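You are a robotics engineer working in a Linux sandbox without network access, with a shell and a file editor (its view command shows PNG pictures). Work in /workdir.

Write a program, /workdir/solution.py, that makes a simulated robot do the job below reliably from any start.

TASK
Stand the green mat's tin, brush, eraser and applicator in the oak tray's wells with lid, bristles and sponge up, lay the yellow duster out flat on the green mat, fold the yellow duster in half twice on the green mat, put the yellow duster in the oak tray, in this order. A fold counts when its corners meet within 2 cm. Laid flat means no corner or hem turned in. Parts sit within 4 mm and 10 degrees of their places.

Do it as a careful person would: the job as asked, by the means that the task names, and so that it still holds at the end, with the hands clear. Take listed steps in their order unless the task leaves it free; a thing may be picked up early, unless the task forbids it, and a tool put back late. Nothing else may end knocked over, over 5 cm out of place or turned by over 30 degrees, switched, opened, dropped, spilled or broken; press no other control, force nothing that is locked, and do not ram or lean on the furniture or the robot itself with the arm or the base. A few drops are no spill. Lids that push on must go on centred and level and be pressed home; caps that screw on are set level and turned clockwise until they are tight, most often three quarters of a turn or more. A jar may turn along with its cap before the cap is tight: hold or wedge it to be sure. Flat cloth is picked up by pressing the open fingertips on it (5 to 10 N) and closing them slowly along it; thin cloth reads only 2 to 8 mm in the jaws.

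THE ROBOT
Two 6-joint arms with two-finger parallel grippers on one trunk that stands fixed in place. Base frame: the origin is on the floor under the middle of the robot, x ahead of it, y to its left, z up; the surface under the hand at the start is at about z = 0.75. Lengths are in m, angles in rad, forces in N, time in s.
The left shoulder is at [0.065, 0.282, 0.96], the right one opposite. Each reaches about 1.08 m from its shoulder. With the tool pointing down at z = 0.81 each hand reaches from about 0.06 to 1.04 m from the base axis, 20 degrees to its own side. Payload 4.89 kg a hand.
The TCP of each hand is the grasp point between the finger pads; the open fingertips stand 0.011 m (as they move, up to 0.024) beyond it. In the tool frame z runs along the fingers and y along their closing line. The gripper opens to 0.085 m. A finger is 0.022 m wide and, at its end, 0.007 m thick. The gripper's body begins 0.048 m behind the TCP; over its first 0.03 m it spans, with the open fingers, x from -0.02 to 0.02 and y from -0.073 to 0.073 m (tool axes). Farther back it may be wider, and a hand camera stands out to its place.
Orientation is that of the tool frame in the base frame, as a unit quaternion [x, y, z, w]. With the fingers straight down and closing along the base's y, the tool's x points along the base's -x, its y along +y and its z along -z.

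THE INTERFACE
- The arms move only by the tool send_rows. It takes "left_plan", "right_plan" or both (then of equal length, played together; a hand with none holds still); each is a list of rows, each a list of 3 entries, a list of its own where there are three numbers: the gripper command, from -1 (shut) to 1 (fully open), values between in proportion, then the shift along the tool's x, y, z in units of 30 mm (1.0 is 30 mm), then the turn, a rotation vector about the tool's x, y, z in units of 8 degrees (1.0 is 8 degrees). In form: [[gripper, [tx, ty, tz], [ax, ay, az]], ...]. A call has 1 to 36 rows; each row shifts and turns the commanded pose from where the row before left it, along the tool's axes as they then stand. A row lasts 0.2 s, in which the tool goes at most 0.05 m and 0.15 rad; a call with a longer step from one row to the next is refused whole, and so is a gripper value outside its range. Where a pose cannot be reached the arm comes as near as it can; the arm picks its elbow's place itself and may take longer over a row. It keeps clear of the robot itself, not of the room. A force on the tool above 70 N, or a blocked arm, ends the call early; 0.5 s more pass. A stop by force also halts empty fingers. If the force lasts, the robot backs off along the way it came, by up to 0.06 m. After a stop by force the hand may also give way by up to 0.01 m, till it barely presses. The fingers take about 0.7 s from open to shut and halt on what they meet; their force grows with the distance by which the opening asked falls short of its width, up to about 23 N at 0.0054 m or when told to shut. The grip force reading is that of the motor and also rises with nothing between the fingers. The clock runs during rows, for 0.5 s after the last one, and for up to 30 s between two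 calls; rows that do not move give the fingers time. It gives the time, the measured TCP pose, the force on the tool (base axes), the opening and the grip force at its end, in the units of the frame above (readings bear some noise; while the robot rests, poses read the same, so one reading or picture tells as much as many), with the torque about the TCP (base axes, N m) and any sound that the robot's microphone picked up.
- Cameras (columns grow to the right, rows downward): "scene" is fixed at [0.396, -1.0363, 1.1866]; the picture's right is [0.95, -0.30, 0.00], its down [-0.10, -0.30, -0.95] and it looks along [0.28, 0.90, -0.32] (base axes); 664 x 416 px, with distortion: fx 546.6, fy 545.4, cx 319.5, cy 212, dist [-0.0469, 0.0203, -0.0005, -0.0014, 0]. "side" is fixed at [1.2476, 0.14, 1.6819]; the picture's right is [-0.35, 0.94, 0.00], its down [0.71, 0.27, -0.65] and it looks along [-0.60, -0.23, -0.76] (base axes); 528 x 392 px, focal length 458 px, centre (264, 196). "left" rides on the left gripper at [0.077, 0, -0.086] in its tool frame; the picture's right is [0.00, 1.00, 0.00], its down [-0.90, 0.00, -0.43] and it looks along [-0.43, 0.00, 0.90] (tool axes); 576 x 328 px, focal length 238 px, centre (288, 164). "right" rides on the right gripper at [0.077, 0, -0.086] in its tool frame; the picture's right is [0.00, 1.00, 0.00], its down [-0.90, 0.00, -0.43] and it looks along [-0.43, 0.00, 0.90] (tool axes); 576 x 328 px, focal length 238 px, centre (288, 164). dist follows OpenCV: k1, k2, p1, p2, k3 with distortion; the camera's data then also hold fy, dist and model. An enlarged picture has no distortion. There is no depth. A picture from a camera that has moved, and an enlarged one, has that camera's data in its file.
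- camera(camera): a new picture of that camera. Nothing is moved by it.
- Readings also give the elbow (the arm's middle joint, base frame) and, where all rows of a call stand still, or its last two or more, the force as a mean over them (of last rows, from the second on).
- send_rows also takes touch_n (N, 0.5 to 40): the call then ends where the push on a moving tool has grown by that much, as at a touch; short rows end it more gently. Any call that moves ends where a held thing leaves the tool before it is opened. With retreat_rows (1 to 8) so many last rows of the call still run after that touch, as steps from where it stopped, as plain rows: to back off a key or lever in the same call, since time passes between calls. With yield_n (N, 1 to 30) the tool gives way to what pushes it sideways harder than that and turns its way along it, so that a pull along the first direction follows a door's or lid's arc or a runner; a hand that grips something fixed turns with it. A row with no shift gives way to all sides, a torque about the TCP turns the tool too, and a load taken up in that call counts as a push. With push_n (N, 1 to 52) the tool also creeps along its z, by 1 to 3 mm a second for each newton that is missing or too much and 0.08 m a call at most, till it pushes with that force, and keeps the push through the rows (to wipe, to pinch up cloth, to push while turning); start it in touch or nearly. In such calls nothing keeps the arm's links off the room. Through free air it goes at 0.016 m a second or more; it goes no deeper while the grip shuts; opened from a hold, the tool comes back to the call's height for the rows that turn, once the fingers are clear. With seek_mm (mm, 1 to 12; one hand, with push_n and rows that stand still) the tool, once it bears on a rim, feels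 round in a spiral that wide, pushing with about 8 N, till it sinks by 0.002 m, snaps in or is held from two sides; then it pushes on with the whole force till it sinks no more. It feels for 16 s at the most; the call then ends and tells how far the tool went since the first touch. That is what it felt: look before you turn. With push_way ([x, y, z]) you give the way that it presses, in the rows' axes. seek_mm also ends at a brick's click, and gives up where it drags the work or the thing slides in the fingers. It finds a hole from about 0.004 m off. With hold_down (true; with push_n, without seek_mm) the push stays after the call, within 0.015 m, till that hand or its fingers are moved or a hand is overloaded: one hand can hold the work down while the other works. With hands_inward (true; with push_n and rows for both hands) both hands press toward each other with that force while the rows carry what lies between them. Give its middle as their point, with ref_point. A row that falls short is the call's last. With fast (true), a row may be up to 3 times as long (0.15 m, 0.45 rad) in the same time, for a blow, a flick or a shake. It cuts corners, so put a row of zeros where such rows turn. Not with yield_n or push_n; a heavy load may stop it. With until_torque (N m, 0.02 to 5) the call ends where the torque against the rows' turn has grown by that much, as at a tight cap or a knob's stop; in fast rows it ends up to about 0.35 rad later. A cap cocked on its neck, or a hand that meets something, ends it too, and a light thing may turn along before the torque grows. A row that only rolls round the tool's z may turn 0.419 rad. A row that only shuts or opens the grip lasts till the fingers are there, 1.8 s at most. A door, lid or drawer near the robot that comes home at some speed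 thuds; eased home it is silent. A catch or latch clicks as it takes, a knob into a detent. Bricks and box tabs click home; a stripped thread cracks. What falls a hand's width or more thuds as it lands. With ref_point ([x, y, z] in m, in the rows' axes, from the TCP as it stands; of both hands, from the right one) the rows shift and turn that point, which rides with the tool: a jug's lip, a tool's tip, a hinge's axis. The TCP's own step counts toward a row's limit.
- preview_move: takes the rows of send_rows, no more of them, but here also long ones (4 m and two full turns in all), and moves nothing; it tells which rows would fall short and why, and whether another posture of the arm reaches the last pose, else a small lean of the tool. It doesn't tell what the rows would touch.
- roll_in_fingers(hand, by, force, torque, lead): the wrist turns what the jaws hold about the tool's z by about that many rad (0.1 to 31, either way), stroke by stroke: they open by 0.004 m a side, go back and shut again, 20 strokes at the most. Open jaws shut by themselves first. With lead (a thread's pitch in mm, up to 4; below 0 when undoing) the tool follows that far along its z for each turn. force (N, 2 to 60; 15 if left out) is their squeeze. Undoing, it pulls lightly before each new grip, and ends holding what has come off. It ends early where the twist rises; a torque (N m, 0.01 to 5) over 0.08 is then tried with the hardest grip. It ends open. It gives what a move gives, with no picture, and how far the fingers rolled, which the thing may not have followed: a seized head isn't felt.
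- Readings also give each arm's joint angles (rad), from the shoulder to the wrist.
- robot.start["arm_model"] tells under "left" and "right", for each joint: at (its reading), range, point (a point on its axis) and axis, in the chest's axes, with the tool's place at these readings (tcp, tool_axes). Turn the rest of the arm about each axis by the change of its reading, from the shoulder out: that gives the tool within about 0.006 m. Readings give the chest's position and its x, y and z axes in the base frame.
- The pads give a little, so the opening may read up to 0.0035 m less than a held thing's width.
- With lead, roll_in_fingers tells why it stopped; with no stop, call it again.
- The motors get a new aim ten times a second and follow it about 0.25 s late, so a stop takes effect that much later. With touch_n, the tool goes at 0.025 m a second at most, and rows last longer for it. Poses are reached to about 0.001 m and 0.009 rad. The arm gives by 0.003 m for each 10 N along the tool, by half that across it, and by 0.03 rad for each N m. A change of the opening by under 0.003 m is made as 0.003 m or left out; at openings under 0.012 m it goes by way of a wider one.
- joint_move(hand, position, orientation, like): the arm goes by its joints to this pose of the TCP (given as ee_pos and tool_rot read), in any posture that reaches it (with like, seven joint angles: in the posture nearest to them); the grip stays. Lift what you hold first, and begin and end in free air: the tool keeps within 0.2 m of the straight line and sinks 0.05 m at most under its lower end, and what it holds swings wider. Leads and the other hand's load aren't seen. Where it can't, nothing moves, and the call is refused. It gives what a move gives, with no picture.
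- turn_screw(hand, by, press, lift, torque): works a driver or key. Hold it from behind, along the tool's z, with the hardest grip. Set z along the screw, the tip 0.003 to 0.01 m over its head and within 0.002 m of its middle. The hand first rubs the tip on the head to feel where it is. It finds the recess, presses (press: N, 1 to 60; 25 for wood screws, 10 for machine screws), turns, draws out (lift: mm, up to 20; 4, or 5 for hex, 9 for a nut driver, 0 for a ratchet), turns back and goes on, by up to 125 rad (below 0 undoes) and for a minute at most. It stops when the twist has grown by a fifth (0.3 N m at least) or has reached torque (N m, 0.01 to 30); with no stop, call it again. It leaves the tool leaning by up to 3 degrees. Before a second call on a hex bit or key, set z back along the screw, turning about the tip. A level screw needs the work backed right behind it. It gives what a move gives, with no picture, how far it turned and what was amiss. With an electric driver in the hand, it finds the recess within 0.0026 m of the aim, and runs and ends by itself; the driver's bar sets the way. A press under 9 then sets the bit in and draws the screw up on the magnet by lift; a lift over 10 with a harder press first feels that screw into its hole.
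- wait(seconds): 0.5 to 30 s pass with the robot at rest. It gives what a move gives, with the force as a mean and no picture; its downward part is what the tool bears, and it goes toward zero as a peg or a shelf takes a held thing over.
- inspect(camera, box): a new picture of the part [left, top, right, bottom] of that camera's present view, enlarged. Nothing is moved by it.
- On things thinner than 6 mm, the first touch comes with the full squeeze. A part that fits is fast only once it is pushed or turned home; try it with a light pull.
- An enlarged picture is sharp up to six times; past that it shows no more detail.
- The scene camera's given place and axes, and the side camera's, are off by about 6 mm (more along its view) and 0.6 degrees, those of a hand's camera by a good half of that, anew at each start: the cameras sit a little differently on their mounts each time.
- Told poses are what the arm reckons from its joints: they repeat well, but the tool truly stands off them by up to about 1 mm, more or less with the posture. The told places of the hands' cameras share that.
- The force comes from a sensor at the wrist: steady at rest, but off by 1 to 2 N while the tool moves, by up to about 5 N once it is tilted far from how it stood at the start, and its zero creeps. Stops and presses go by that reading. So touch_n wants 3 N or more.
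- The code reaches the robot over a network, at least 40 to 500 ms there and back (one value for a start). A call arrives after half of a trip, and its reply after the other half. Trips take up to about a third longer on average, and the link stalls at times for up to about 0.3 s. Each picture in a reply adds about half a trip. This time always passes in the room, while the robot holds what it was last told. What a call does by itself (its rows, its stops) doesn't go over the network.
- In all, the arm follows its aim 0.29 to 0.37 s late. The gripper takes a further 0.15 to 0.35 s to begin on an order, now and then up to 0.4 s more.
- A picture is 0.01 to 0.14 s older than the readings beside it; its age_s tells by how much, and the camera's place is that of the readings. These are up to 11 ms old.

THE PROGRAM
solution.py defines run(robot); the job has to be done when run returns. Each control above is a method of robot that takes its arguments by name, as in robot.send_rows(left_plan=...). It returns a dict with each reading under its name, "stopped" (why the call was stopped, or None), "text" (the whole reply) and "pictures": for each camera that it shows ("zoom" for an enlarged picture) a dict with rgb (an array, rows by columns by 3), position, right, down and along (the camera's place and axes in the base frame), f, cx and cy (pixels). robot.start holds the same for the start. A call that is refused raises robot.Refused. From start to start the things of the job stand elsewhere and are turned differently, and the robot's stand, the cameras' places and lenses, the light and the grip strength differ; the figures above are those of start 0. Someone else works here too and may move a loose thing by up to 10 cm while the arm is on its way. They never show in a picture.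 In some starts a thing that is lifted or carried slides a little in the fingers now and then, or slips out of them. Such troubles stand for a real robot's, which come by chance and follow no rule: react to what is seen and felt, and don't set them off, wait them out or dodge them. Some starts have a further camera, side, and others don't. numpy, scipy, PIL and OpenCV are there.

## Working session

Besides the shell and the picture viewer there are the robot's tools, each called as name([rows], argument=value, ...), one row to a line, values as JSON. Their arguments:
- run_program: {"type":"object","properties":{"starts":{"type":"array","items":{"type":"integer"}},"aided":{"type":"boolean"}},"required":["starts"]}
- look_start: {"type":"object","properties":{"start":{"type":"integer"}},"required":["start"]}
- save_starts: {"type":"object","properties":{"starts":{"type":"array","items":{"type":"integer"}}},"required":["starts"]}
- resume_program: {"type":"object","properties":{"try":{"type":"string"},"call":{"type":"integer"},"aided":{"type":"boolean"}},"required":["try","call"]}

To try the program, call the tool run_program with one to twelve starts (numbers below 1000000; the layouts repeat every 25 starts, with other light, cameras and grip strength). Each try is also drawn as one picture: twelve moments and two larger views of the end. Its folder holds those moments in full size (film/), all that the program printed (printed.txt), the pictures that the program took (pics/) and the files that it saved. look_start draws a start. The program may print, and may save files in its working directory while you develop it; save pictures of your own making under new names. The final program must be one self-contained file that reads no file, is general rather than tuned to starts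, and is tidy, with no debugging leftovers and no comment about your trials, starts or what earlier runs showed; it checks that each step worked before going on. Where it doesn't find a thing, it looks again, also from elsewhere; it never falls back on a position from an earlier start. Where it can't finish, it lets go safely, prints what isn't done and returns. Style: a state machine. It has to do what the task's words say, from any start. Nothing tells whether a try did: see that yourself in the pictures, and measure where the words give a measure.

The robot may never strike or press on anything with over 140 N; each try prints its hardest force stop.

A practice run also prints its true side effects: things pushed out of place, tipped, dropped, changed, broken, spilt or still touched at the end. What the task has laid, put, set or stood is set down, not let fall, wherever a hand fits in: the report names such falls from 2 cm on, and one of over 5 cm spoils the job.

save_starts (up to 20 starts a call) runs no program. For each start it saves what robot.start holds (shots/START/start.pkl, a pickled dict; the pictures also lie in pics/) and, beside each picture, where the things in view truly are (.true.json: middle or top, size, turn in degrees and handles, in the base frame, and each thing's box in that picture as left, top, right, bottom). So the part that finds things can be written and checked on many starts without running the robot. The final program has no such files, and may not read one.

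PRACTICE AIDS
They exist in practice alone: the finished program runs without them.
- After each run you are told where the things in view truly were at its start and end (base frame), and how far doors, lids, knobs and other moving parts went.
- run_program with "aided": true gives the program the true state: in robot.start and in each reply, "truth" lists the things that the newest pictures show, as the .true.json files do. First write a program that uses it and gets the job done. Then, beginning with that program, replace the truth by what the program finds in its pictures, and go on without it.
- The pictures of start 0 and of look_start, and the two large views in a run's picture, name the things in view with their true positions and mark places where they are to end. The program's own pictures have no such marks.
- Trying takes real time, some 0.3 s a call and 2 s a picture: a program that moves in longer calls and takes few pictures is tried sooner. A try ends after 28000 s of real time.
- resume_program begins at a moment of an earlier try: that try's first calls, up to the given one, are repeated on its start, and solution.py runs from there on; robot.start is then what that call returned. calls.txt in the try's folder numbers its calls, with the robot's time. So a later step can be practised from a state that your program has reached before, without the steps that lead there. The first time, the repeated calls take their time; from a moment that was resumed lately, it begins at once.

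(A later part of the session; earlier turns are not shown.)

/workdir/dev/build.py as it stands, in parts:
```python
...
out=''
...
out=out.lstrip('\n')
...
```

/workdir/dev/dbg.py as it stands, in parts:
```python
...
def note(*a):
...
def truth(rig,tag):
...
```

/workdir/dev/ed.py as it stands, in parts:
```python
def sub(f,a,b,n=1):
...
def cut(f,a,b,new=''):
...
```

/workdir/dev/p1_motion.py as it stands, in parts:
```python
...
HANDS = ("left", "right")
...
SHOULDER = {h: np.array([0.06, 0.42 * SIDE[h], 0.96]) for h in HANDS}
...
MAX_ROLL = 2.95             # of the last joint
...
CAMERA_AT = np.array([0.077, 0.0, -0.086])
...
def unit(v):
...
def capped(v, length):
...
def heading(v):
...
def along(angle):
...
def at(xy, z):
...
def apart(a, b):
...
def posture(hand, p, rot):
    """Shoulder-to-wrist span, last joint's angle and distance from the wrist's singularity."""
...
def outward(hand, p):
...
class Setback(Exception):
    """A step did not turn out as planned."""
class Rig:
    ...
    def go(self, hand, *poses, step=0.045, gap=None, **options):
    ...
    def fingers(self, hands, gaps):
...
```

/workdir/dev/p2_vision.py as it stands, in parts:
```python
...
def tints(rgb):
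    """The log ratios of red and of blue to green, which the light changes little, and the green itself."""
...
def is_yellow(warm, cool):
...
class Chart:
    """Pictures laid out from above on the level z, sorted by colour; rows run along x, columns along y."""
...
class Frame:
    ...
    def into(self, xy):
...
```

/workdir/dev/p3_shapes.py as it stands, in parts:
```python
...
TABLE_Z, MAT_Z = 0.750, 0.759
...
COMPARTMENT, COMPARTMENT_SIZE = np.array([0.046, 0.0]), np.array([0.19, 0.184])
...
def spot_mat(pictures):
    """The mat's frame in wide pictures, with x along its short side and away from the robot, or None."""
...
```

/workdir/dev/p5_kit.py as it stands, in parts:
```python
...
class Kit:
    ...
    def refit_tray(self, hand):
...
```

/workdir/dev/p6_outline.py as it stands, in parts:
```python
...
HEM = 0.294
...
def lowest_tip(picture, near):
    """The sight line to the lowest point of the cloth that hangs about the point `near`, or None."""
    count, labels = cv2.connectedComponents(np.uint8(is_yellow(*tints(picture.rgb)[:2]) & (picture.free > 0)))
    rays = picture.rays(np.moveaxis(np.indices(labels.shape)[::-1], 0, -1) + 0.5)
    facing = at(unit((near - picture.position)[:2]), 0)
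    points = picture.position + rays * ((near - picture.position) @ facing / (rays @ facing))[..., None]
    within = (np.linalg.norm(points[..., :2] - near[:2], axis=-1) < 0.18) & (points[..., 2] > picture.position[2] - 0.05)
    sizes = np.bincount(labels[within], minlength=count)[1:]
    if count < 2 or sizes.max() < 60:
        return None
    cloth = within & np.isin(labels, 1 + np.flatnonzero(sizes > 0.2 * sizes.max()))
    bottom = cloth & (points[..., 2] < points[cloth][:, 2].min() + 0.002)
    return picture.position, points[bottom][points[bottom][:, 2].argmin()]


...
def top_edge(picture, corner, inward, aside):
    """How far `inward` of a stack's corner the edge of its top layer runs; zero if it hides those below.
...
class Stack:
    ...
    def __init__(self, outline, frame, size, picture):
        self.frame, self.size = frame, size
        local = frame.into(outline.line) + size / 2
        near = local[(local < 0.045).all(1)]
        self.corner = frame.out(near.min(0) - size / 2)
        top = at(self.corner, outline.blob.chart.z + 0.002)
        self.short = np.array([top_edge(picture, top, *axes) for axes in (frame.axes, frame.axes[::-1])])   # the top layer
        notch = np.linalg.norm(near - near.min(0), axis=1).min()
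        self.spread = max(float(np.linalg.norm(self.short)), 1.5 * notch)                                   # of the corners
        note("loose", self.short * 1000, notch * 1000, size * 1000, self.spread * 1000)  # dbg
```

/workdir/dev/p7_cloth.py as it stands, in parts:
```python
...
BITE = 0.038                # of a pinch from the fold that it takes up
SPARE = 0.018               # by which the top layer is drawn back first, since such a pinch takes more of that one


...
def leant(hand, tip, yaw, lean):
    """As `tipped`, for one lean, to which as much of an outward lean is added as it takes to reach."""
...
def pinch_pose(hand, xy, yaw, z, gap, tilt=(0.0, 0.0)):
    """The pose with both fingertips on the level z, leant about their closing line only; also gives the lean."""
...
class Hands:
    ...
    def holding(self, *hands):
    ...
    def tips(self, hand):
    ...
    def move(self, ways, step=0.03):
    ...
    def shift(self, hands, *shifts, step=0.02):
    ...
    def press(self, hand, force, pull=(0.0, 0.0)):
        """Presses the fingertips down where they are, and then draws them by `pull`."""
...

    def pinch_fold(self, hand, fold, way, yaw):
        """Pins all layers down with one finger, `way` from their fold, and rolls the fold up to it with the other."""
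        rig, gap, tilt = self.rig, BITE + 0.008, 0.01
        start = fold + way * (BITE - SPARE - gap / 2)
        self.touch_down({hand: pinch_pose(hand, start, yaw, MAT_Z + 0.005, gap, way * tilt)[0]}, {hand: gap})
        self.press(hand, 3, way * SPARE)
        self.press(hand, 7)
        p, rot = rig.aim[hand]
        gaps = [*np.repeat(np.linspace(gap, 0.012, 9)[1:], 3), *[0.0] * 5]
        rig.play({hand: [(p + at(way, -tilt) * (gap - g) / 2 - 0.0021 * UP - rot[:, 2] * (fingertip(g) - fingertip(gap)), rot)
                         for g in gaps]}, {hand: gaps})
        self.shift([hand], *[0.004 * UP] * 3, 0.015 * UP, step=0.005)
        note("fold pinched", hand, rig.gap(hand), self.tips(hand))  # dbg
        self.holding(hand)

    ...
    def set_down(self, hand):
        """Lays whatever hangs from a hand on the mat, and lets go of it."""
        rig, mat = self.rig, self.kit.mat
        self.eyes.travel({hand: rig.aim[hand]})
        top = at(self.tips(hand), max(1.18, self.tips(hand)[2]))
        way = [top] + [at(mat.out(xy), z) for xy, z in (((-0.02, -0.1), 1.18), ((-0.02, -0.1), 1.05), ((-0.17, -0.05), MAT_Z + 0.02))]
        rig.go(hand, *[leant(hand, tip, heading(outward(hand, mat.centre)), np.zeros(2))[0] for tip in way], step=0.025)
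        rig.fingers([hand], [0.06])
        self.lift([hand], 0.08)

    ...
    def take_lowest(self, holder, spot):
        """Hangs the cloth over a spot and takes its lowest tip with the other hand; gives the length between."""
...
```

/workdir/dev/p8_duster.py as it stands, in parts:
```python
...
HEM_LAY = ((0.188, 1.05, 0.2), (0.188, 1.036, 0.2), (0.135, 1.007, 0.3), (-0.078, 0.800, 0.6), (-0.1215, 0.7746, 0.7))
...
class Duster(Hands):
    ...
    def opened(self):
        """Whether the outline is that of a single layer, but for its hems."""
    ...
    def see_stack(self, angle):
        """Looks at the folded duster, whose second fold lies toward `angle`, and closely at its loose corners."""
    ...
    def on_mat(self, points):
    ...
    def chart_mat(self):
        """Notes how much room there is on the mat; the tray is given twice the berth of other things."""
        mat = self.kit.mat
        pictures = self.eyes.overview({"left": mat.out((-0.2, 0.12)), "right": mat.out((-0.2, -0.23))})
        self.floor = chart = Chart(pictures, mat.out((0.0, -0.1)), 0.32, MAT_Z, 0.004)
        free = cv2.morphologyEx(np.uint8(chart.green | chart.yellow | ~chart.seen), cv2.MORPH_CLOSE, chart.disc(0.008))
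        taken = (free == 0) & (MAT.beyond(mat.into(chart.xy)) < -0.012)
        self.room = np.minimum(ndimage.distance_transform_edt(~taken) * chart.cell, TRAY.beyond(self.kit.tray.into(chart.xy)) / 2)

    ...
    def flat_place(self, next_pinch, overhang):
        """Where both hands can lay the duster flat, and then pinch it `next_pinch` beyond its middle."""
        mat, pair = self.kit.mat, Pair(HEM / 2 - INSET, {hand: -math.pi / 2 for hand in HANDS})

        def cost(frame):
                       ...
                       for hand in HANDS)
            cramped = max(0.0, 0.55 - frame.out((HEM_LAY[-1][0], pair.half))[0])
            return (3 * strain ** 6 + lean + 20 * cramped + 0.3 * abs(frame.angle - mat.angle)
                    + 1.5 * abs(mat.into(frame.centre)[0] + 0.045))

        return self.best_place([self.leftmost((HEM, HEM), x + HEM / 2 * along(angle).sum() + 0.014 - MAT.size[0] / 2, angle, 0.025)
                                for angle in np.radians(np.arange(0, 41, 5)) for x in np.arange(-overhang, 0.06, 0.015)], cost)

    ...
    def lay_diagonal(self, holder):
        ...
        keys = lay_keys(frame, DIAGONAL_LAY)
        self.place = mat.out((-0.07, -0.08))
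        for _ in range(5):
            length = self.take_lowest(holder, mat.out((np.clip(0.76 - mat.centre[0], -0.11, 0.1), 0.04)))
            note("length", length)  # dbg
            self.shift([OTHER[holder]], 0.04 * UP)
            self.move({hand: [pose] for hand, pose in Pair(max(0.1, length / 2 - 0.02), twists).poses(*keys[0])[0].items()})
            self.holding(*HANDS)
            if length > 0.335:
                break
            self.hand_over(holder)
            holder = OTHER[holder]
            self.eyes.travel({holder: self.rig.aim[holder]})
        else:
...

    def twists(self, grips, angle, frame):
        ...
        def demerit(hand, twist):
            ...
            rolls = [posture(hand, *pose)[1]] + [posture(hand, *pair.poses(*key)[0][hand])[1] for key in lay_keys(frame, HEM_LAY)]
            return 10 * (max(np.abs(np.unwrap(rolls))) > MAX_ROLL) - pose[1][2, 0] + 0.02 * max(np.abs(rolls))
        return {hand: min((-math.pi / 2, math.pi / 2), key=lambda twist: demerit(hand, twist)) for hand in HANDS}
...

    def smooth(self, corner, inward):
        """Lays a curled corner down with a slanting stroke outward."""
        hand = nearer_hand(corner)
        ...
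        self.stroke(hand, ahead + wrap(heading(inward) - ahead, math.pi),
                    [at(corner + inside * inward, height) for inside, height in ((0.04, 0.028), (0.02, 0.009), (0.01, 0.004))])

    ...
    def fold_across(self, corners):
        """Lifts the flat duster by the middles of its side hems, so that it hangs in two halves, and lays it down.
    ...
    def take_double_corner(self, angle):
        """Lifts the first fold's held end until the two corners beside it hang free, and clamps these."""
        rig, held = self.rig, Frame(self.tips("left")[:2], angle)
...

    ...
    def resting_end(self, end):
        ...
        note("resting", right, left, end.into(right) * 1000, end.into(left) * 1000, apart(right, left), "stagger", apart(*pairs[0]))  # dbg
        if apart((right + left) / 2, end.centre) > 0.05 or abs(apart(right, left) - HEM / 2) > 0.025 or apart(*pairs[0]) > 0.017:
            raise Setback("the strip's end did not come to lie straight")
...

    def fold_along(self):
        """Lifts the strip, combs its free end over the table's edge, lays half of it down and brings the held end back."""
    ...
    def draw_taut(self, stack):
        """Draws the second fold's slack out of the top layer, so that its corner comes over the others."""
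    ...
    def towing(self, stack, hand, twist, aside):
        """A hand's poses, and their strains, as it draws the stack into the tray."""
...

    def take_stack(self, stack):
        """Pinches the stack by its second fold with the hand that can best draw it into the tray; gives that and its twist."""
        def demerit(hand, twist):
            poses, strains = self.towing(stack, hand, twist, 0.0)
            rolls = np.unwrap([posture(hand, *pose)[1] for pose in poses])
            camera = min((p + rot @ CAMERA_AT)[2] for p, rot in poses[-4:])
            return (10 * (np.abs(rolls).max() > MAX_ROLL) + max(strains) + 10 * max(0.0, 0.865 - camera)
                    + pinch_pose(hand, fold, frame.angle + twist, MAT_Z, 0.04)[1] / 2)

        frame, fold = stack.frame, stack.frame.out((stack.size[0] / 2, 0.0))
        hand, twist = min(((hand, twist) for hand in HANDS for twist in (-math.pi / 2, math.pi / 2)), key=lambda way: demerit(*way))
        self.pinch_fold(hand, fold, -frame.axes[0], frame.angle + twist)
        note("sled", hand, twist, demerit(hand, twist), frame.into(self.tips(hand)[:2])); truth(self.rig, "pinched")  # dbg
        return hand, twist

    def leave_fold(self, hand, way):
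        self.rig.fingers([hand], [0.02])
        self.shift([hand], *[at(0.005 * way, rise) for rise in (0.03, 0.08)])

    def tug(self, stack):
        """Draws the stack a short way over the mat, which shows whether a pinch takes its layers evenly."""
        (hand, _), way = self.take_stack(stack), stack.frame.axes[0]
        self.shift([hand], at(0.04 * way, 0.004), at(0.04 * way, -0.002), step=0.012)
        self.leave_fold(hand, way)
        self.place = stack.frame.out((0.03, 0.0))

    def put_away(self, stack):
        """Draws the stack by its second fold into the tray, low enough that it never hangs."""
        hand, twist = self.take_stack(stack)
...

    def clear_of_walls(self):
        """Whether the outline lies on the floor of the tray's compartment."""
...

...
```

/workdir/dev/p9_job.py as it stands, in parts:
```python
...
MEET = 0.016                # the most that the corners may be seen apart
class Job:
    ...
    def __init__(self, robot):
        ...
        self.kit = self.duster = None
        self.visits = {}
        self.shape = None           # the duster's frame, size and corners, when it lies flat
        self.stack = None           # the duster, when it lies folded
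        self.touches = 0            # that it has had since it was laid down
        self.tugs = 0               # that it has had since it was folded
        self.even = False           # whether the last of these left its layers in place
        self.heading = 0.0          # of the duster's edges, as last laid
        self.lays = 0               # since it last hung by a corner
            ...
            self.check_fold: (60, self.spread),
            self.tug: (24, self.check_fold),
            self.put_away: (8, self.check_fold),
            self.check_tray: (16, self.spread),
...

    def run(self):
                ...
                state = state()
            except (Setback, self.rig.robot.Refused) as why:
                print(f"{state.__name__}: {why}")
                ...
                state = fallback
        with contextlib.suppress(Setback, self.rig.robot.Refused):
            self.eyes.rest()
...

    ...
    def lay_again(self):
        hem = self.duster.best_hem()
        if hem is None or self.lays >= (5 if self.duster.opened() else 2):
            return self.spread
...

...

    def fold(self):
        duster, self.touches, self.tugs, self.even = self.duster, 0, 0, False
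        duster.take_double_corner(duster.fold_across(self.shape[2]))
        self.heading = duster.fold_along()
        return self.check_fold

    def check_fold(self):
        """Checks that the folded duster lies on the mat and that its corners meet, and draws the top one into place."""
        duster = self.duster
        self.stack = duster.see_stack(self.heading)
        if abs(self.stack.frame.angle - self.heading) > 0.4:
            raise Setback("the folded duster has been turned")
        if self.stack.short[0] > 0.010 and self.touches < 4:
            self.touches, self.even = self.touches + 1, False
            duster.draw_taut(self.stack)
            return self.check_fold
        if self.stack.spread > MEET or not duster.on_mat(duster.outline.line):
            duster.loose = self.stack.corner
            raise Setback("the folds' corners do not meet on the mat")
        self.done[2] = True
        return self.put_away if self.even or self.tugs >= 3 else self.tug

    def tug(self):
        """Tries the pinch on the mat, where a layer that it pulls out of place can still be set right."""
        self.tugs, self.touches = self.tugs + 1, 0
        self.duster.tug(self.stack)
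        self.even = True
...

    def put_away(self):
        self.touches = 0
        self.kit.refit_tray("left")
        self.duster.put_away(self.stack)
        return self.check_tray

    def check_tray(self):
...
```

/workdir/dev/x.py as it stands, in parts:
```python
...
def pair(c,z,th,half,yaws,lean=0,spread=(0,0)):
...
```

```bash
cd /workdir/dev && cat > /tmp/ed4.py <<'E'
from ed import *
# vision
sub('p6_outline.py','''    count, labels = cv2.connectedComponents(np.uint8(is_yellow(*tints(picture.rgb)[:2]) & (picture.free > 0)))
''','''    warm, cool, light = tints(picture.rgb)
    yellow = is_yellow(warm, cool)
    backlit = (cool < -0.15) & (warm > -0.05) & (warm < -0.3 * cool) & (light > 170)
    count, labels = cv2.connectedComponents(np.uint8((yellow | backlit) & (picture.free > 0)))
''')
sub('p6_outline.py','labels[within], minlength','labels[within & yellow], minlength')
sub('p6_outline.py','''        self.short = np.array([top_edge(picture, top, *axes) for axes in (frame.axes, frame.axes[::-1])])   # the top layer
        notch = np.linalg.norm(near - near.min(0), axis=1).min()
        self.spread = max(float(np.linalg.norm(self.short)), 1.5 * notch)                                   # of the corners
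''','''        # How far the top layer's corner stays short of the others, and how far all four are apart at most.
        self.short = np.array([top_edge(picture, top, *axes) for axes in (frame.axes, frame.axes[::-1])])
        notch, overhang = np.linalg.norm(near - near.min(0), axis=1).min(), 2 * (size.max() - HEM / 2 - 0.003)
        self.spread = max(float(np.linalg.norm(self.short)), 1.5 * notch, overhang)
''')
# cloth
sub('p7_cloth.py','''SPARE = 0.018               # by which the top layer is drawn back first, since such a pinch takes more of that one
''','''SPARE = 0.011               # by which the top layer is drawn back first, since such a pinch takes more of that one
''')
sub('p7_cloth.py','def pinch_fold(self, hand, fold, way, yaw):','def pinch_fold(self, hand, fold, way, yaw, spare):')
sub('p7_cloth.py','(BITE - SPARE - gap / 2)','(BITE - spare - gap / 2)')
sub('p7_cloth.py','self.press(hand, 3, way * SPARE)','self.press(hand, 3, way * spare)')
sub('p7_cloth.py','''        way = [top] + [at(mat.out(xy), z) for xy, z in (((-0.02, -0.1), 1.18), ((-0.02, -0.1), 1.05), ((-0.17, -0.05), MAT_Z + 0.02))]
        rig.go(hand, *[leant(hand, tip, heading(outward(hand, mat.centre)), np.zeros(2))[0] for tip in way], step=0.025)
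''','''        far, near = (SHOULDER[hand][:2] + capped(mat.out(xy) - SHOULDER[hand][:2], 0.99) for xy in ((-0.02, -0.1), (-0.17, -0.05)))
        poses = [leant(hand, tip, heading(outward(hand, mat.centre)), np.zeros(2))[0]
                 for tip in (top, at(far, 1.18), at(far, 1.05), at(near, MAT_Z + 0.02))]
        if rig.go(hand, *poses, step=0.025):
            rig.go(hand, poses[-1], step=0.025)
''')
# duster
sub('p8_duster.py','''        self.floor = chart = Chart(''','''        self.kit.mat = mat = spot_mat(pictures) or mat
        self.floor = chart = Chart(''')
sub('p8_duster.py','''            cramped = max(0.0, 0.55 - frame.out((HEM_LAY[-1][0], pair.half))[0])
''','''            x, y = frame.out((HEM_LAY[-1][0], pair.half))
            cramped = max(0.0, 0.55 + 0.6 * max(0.0, -0.31 - y) - x)
''')
sub('p8_duster.py','along(angle).sum() + 0.014 -','along(angle).sum() + 0.02 -')
sub('p8_duster.py','max(np.abs(np.unwrap(rolls))) > MAX_ROLL)','max(np.abs(np.unwrap(rolls))) > MAX_ROLL - 0.25)')
sub('p8_duster.py','''            length = self.take_lowest(holder, mat.out((np.clip(0.76 - mat.centre[0], -0.11, 0.1), 0.04)))
''','''            length = self.take_lowest(holder, spot)
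''')
sub('p8_duster.py','''        self.place = mat.out((-0.07, -0.08))
        for _ in range(5):''','''        spot = mat.out((np.clip(0.76 - mat.centre[0], -0.11, 0.1), max(0.04, -0.21 - mat.centre[1])))
        self.place = mat.out((-0.07, -0.08))
        for _ in range(8):''')
sub('p8_duster.py','apart(*pairs[0]) > 0.017','apart(*pairs[0]) > 0.021')
sub('p8_duster.py','''        self.holding(*HANDS)

    def carry_end(''','''        self.holding(*HANDS)
        clear = self.tips("left") + at(-0.08 * held.axes[1], -0.08)
        self.move({"right": [leant("right", clear, angle + math.pi / 4, 0.9 * along(angle + 0.2))[0]]}, 0.015)

    def carry_end(''')
sub('p8_duster.py','''until the two corners beside it hang free, and clamps these."""''','''until the two corners beside it hang free, clamps these and swings them out."""''')
sub('p8_duster.py','''    def smooth(self, corner, inward):
        """Lays a curled corner down with a slanting stroke outward."""''','''    def smooth(self, corner, inward, thickness=0.0):
        """Lays a curled corner down with a slanting stroke outward."""''')
sub('p8_duster.py','at(corner + inside * inward, height) for inside','at(corner + inside * inward, height + thickness) for inside')
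cut('p8_duster.py','    def take_stack(self','    def clear_of_walls','''    def take_stack(self, stack):
        """Pinches the stack by its second fold with the hand that can best draw it into the tray; gives that and its twist."""
        def demerit(hand, twist):
            poses, strains = self.towing(stack, hand, twist, 0.0)
            rolls = np.unwrap([posture(hand, *pose)[1] for pose in poses])
            camera = min((p + rot @ CAMERA_AT)[2] for p, rot in poses[-4:])
            return (10 * (np.abs(rolls).max() > MAX_ROLL) + max(strains) + 10 * max(0.0, 0.865 - camera)
                    + pinch_pose(hand, fold, frame.angle + twist, MAT_Z, 0.04)[1] / 2)

        frame, fold = stack.frame, stack.frame.out((stack.size[0] / 2, 0.0))
        hand, twist = min(((hand, twist) for hand in HANDS for twist in (-math.pi / 2, math.pi / 2)), key=lambda way: demerit(*way))
        self.pinch_fold(hand, fold, -frame.axes[0], frame.angle + twist, SPARE + 0.8 * min(0.01, stack.short[0]))
        note("sled", hand, twist, demerit(hand, twist), frame.into(self.tips(hand)[:2])); truth(self.rig, "pinched")  # dbg
        return hand, twist

    def put_away(self, stack):
        """Draws the stack by its second fold into the tray, low enough that it never hangs."""
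        hand, twist = self.take_stack(stack)
        poses, _ = self.towing(stack, hand, twist, stack.frame.into(self.tips(hand)[:2])[1])
        self.place = None
        self.move({hand: poses}, 0.012)
        truth(self.rig, "in")  # dbg
        self.holding(hand)
        self.rig.fingers([hand], [0.02])
        self.shift([hand], *[at(0.005 * self.kit.tray.axes[1], rise) for rise in (0.03, 0.08)])
        self.place = self.kit.tray.out(COMPARTMENT)

''')
# job
cut('p9_job.py','        self.tugs = 0 ','        self.heading = 0.0','')
sub('p9_job.py','''            self.tug: (24, self.check_fold),
''','')
cut('p9_job.py','    def tug(self):','    def put_away','')
cut('p9_job.py','    def fold(self):','    def put_away','''    def fold(self):
        duster, self.touches = self.duster, 0
        duster.take_double_corner(duster.fold_across(self.shape[2]))
        self.heading = duster.fold_along()
        return self.check_fold

    def check_fold(self):
        """Lays the top corner down and draws it into place; checks that all corners meet, and lie on the mat."""
        duster, self.done[2] = self.duster, False
        self.stack = stack = duster.see_stack(self.heading)
        if abs(stack.frame.angle - self.heading) > 0.4:
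            raise Setback("the folded duster has been turned")
        self.touches += 1
        if self.touches == 1:
            duster.smooth(stack.corner + stack.short @ stack.frame.axes, unit(stack.frame.axes.sum(0)), 0.003)
            return self.check_fold
        if stack.short[0] > 0.010 and self.touches < 6:
            duster.draw_taut(stack)
            return self.check_fold
        if stack.spread > MEET or not duster.on_mat(duster.outline.line):
            duster.loose = stack.corner
            raise Setback("the folds' corners do not meet on the mat")
        self.done[2] = True
        return self.put_away

''')
sub('p9_job.py','''        self.touches = 0
        self.kit.refit_tray("left")
        self.duster.put_away(self.stack)
''','''        self.kit.refit_tray("left")
        self.duster.put_away(self.stack)
        self.touches = 0
''')
sub('p9_job.py','''        if hem is None or self.lays >= (5 if self.duster.opened() else 2):''','''        if hem is None or self.lays >= np.interp(self.duster.outline.area / HEM ** 2, (0.6, 0.8, 0.95), (2, 4, 8)):''')
sub('p9_job.py','except (Setback, self.rig.robot.Refused) as why:','except self.troubles as why:')
sub('p9_job.py','contextlib.suppress(Setback, self.rig.robot.Refused)','contextlib.suppress(*self.troubles)',0)
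sub('p9_job.py','''        self.visits = {}
''','''        self.troubles = (Setback, robot.Refused, ValueError, IndexError)    # the last two from pictures that show too little
        self.visits = {}
''')
E
PYTHONPATH=.:$PYTHONPATH python3 /tmp/ed4.py && ./py /tmp/t1b.py; sed -n '/def lay_out/,/def fold/p' p9_job.py | head -5; cat e20.py | head -20; cat build.py
```

```text
(0.7, -0.19) flat [-0.023 -0.105] 0 strain [np.float64(0.35), np.float64(0.33), np.float64(0.11)] rough [-0.021 -0.1  ] 5 1798192168.3
(0.85, -0.09) flat [-0.053 -0.105] 0 strain [np.float64(0.49), np.float64(0.47), np.float64(0.22)] rough [-0.153 -0.105] 0 0.8
(0.85, -0.14) flat [-0.041 -0.1  ] 5 strain [np.float64(0.65), np.float64(0.63), np.float64(0.33)] rough [-0.105 -0.135] 25 0.9
(0.85, -0.19) flat [-0.005 -0.135] 25 strain [np.float64(0.69), np.float64(0.69), np.float64(0.53)] rough [-0.105 -0.135] 25 1.2
(0.85, -0.29) flat [-0.005 -0.135] 25 strain [np.float64(1.05), np.float64(1.03), np.float64(0.81)] rough [-0.105 -0.135] 25 3.2
(0.7, -0.14) flat [-0.023 -0.105] 0 strain [np.float64(0.23), np.float64(0.21), np.float64(0.0)] rough [-0.021 -0.1  ] 5 0.6
(0.75, -0.24) flat [-0.041 -0.1  ] 5 strain [np.float64(0.55), np.float64(0.53), np.float64(0.31)] rough [-0.045 -0.12 ] 15 0.7
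(0.75, -0.09) flat [-0.038 -0.105] 0 strain [np.float64(0.23), np.float64(0.21), np.float64(0.0)] rough [-0.063 -0.105] 0 0.6
(0.8, -0.14) flat [-0.053 -0.105] 0 strain [np.float64(0.44), np.float64(0.42), np.float64(0.19)] rough [-0.111 -0.1  ] 5 0.7
(0.8, -0.24) flat [-0.041 -0.1  ] 5 strain [np.float64(0.73), np.float64(0.71), np.float64(0.47)] rough [-0.075 -0.135] 25 0.9
(0.75, -0.29) flat [-0.041 -0.1  ] 5 strain [np.float64(0.69), np.float64(0.69), np.float64(0.48)] rough [-0.045 -0.12 ] 15 0.8
    def lay_out(self):
        """Lays the duster out by a hem, unless it lies flat on the mat already."""
        duster = self.duster
        duster.see(0.2, self.heading)
        self.shape = duster.square(HEM, self.kit.mat.angle + 0.3, 0.016)
from rs import resume,pop
def lay(d,tag,f,order):
    d.rig.robot.camera(camera='scene'); C=np.array(d.rig.robot.thing('duster')['own_corners'])[order]
    L=f.into(C[:,:2])*1000; L-=L[3]
    note(tag,'gap',d.rig.gap('right'),'short top..l2 (rel bottom)',np.round(L[:3,0]),'aside',np.round(L[:3,1]),'z',np.round(C[:,2]*1000-759),'bottom',np.round(C[3,:2]*1000))
def run(robot):
    global BITE,SPARE
    jobs=pop()
    d=resume(robot,'038_start20',globals()); d.place=np.array([.70,-.367]); order=[3,0,1,2]; angle=0.0
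    for BITE,SPARE,tilt,aside,taut in jobs:
        note('TRY',BITE,SPARE,tilt,aside,taut)
        st=d.see_stack(angle)
        for _ in range(taut):
            if st.short[0]>0.005: d.draw_taut(st); st=d.see_stack(angle)
        f=st.frame; angle=f.angle; lay(d,'before',f,order)
        d.pinch_fold('right',f.out((st.size[0]/2,-aside)),-f.axes[0],f.angle-math.pi/2,tilt); lay(d,'pinched',f,order)
        d.shift(['right'],at(0.045*f.axes[0],0.004),step=0.012); lay(d,'dragged',f,order)
        d.shift(['right'],-0.006*UP); d.rig.fingers(['right'],[0.02]); d.shift(['right'],*[at(0.005*f.axes[0],r) for r in (0.03,0.08)]); lay(d,'released',f,order)
        d.place=d.place+0.03*f.axes[0]
    d.see_stack(angle)
import sys,glob,re
final='final' in sys.argv
out=''
for f in sorted(glob.glob('/workdir/dev/p[0-9]*.py')):
    if 'p9' in f and len(sys.argv)>1 and sys.argv[1].endswith('.py'): f='/workdir/dev/'+sys.argv[1]
    lines=[l for l in open(f) if '# build: drop' not in l and not(final and '# dbg' in l)]
    out+='\n\n'+''.join(lines).strip('\n')+'\n'
if 'resume' in sys.argv: out+=open('/workdir/dev/rj.txt').read()
out=out.lstrip('\n')
if not final: out='import sys; sys.path.insert(0,"/workdir/dev")\nfrom dbg import *\n'+out
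open('/workdir/solution.py','w').write(out); compile(out,'solution.py','exec'); print(len(out.splitlines()),'lines')
```

```bash
cd /workdir/dev && ls && cat build.py && wc -l p*.py
```

```text
__pycache__
base.py
build.py
cam.py
dbg.py
e1.py
e10.py
e11.py
e12.py
e13.py
e14.py
e15.py
e16.py
e17.py
e18.py
e2.py
e20.py
e3.py
e4.py
e5.py
e6.py
e7.py
e8.py
e9.py
ed.py
kin.py
ll.py
mont.py
nn.py
off.py
offc.py
p1_motion.py
p2_vision.py
p3_shapes.py
p4_eyes.py
p5_kit.py
p6_outline.py
p7_cloth.py
p8_duster.py
p9_job.py
pa.py
pb.py
pc.py
pic.py
py
queue
rj.txt
rs.py
seq.py
show.py
stackset.py
x.py
import sys,glob,re
final='final' in sys.argv
out=''
for f in sorted(glob.glob('/workdir/dev/p[0-9]*.py')):
    if 'p9' in f and len(sys.argv)>1 and sys.argv[1].endswith('.py'): f='/workdir/dev/'+sys.argv[1]
    lines=[l for l in open(f) if '# build: drop' not in l and not(final and '# dbg' in l)]
    out+='\n\n'+''.join(lines).strip('\n')+'\n'
if 'resume' in sys.argv: out+=open('/workdir/dev/rj.txt').read()
out=out.lstrip('\n')
if not final: out='import sys; sys.path.insert(0,"/workdir/dev")\nfrom dbg import *\n'+out
open('/workdir/solution.py','w').write(out); compile(out,'solution.py','exec'); print(len(out.splitlines()),'lines')
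   202 p1_motion.py
   152 p2_vision.py
   187 p3_shapes.py
    95 p4_eyes.py
   263 p5_kit.py
   155 p6_outline.py
   247 p7_cloth.py
   421 p8_duster.py
   204 p9_job.py
     8 pa.py
    30 pb.py
    40 pc.py
     8 pic.py
  2012 total
```

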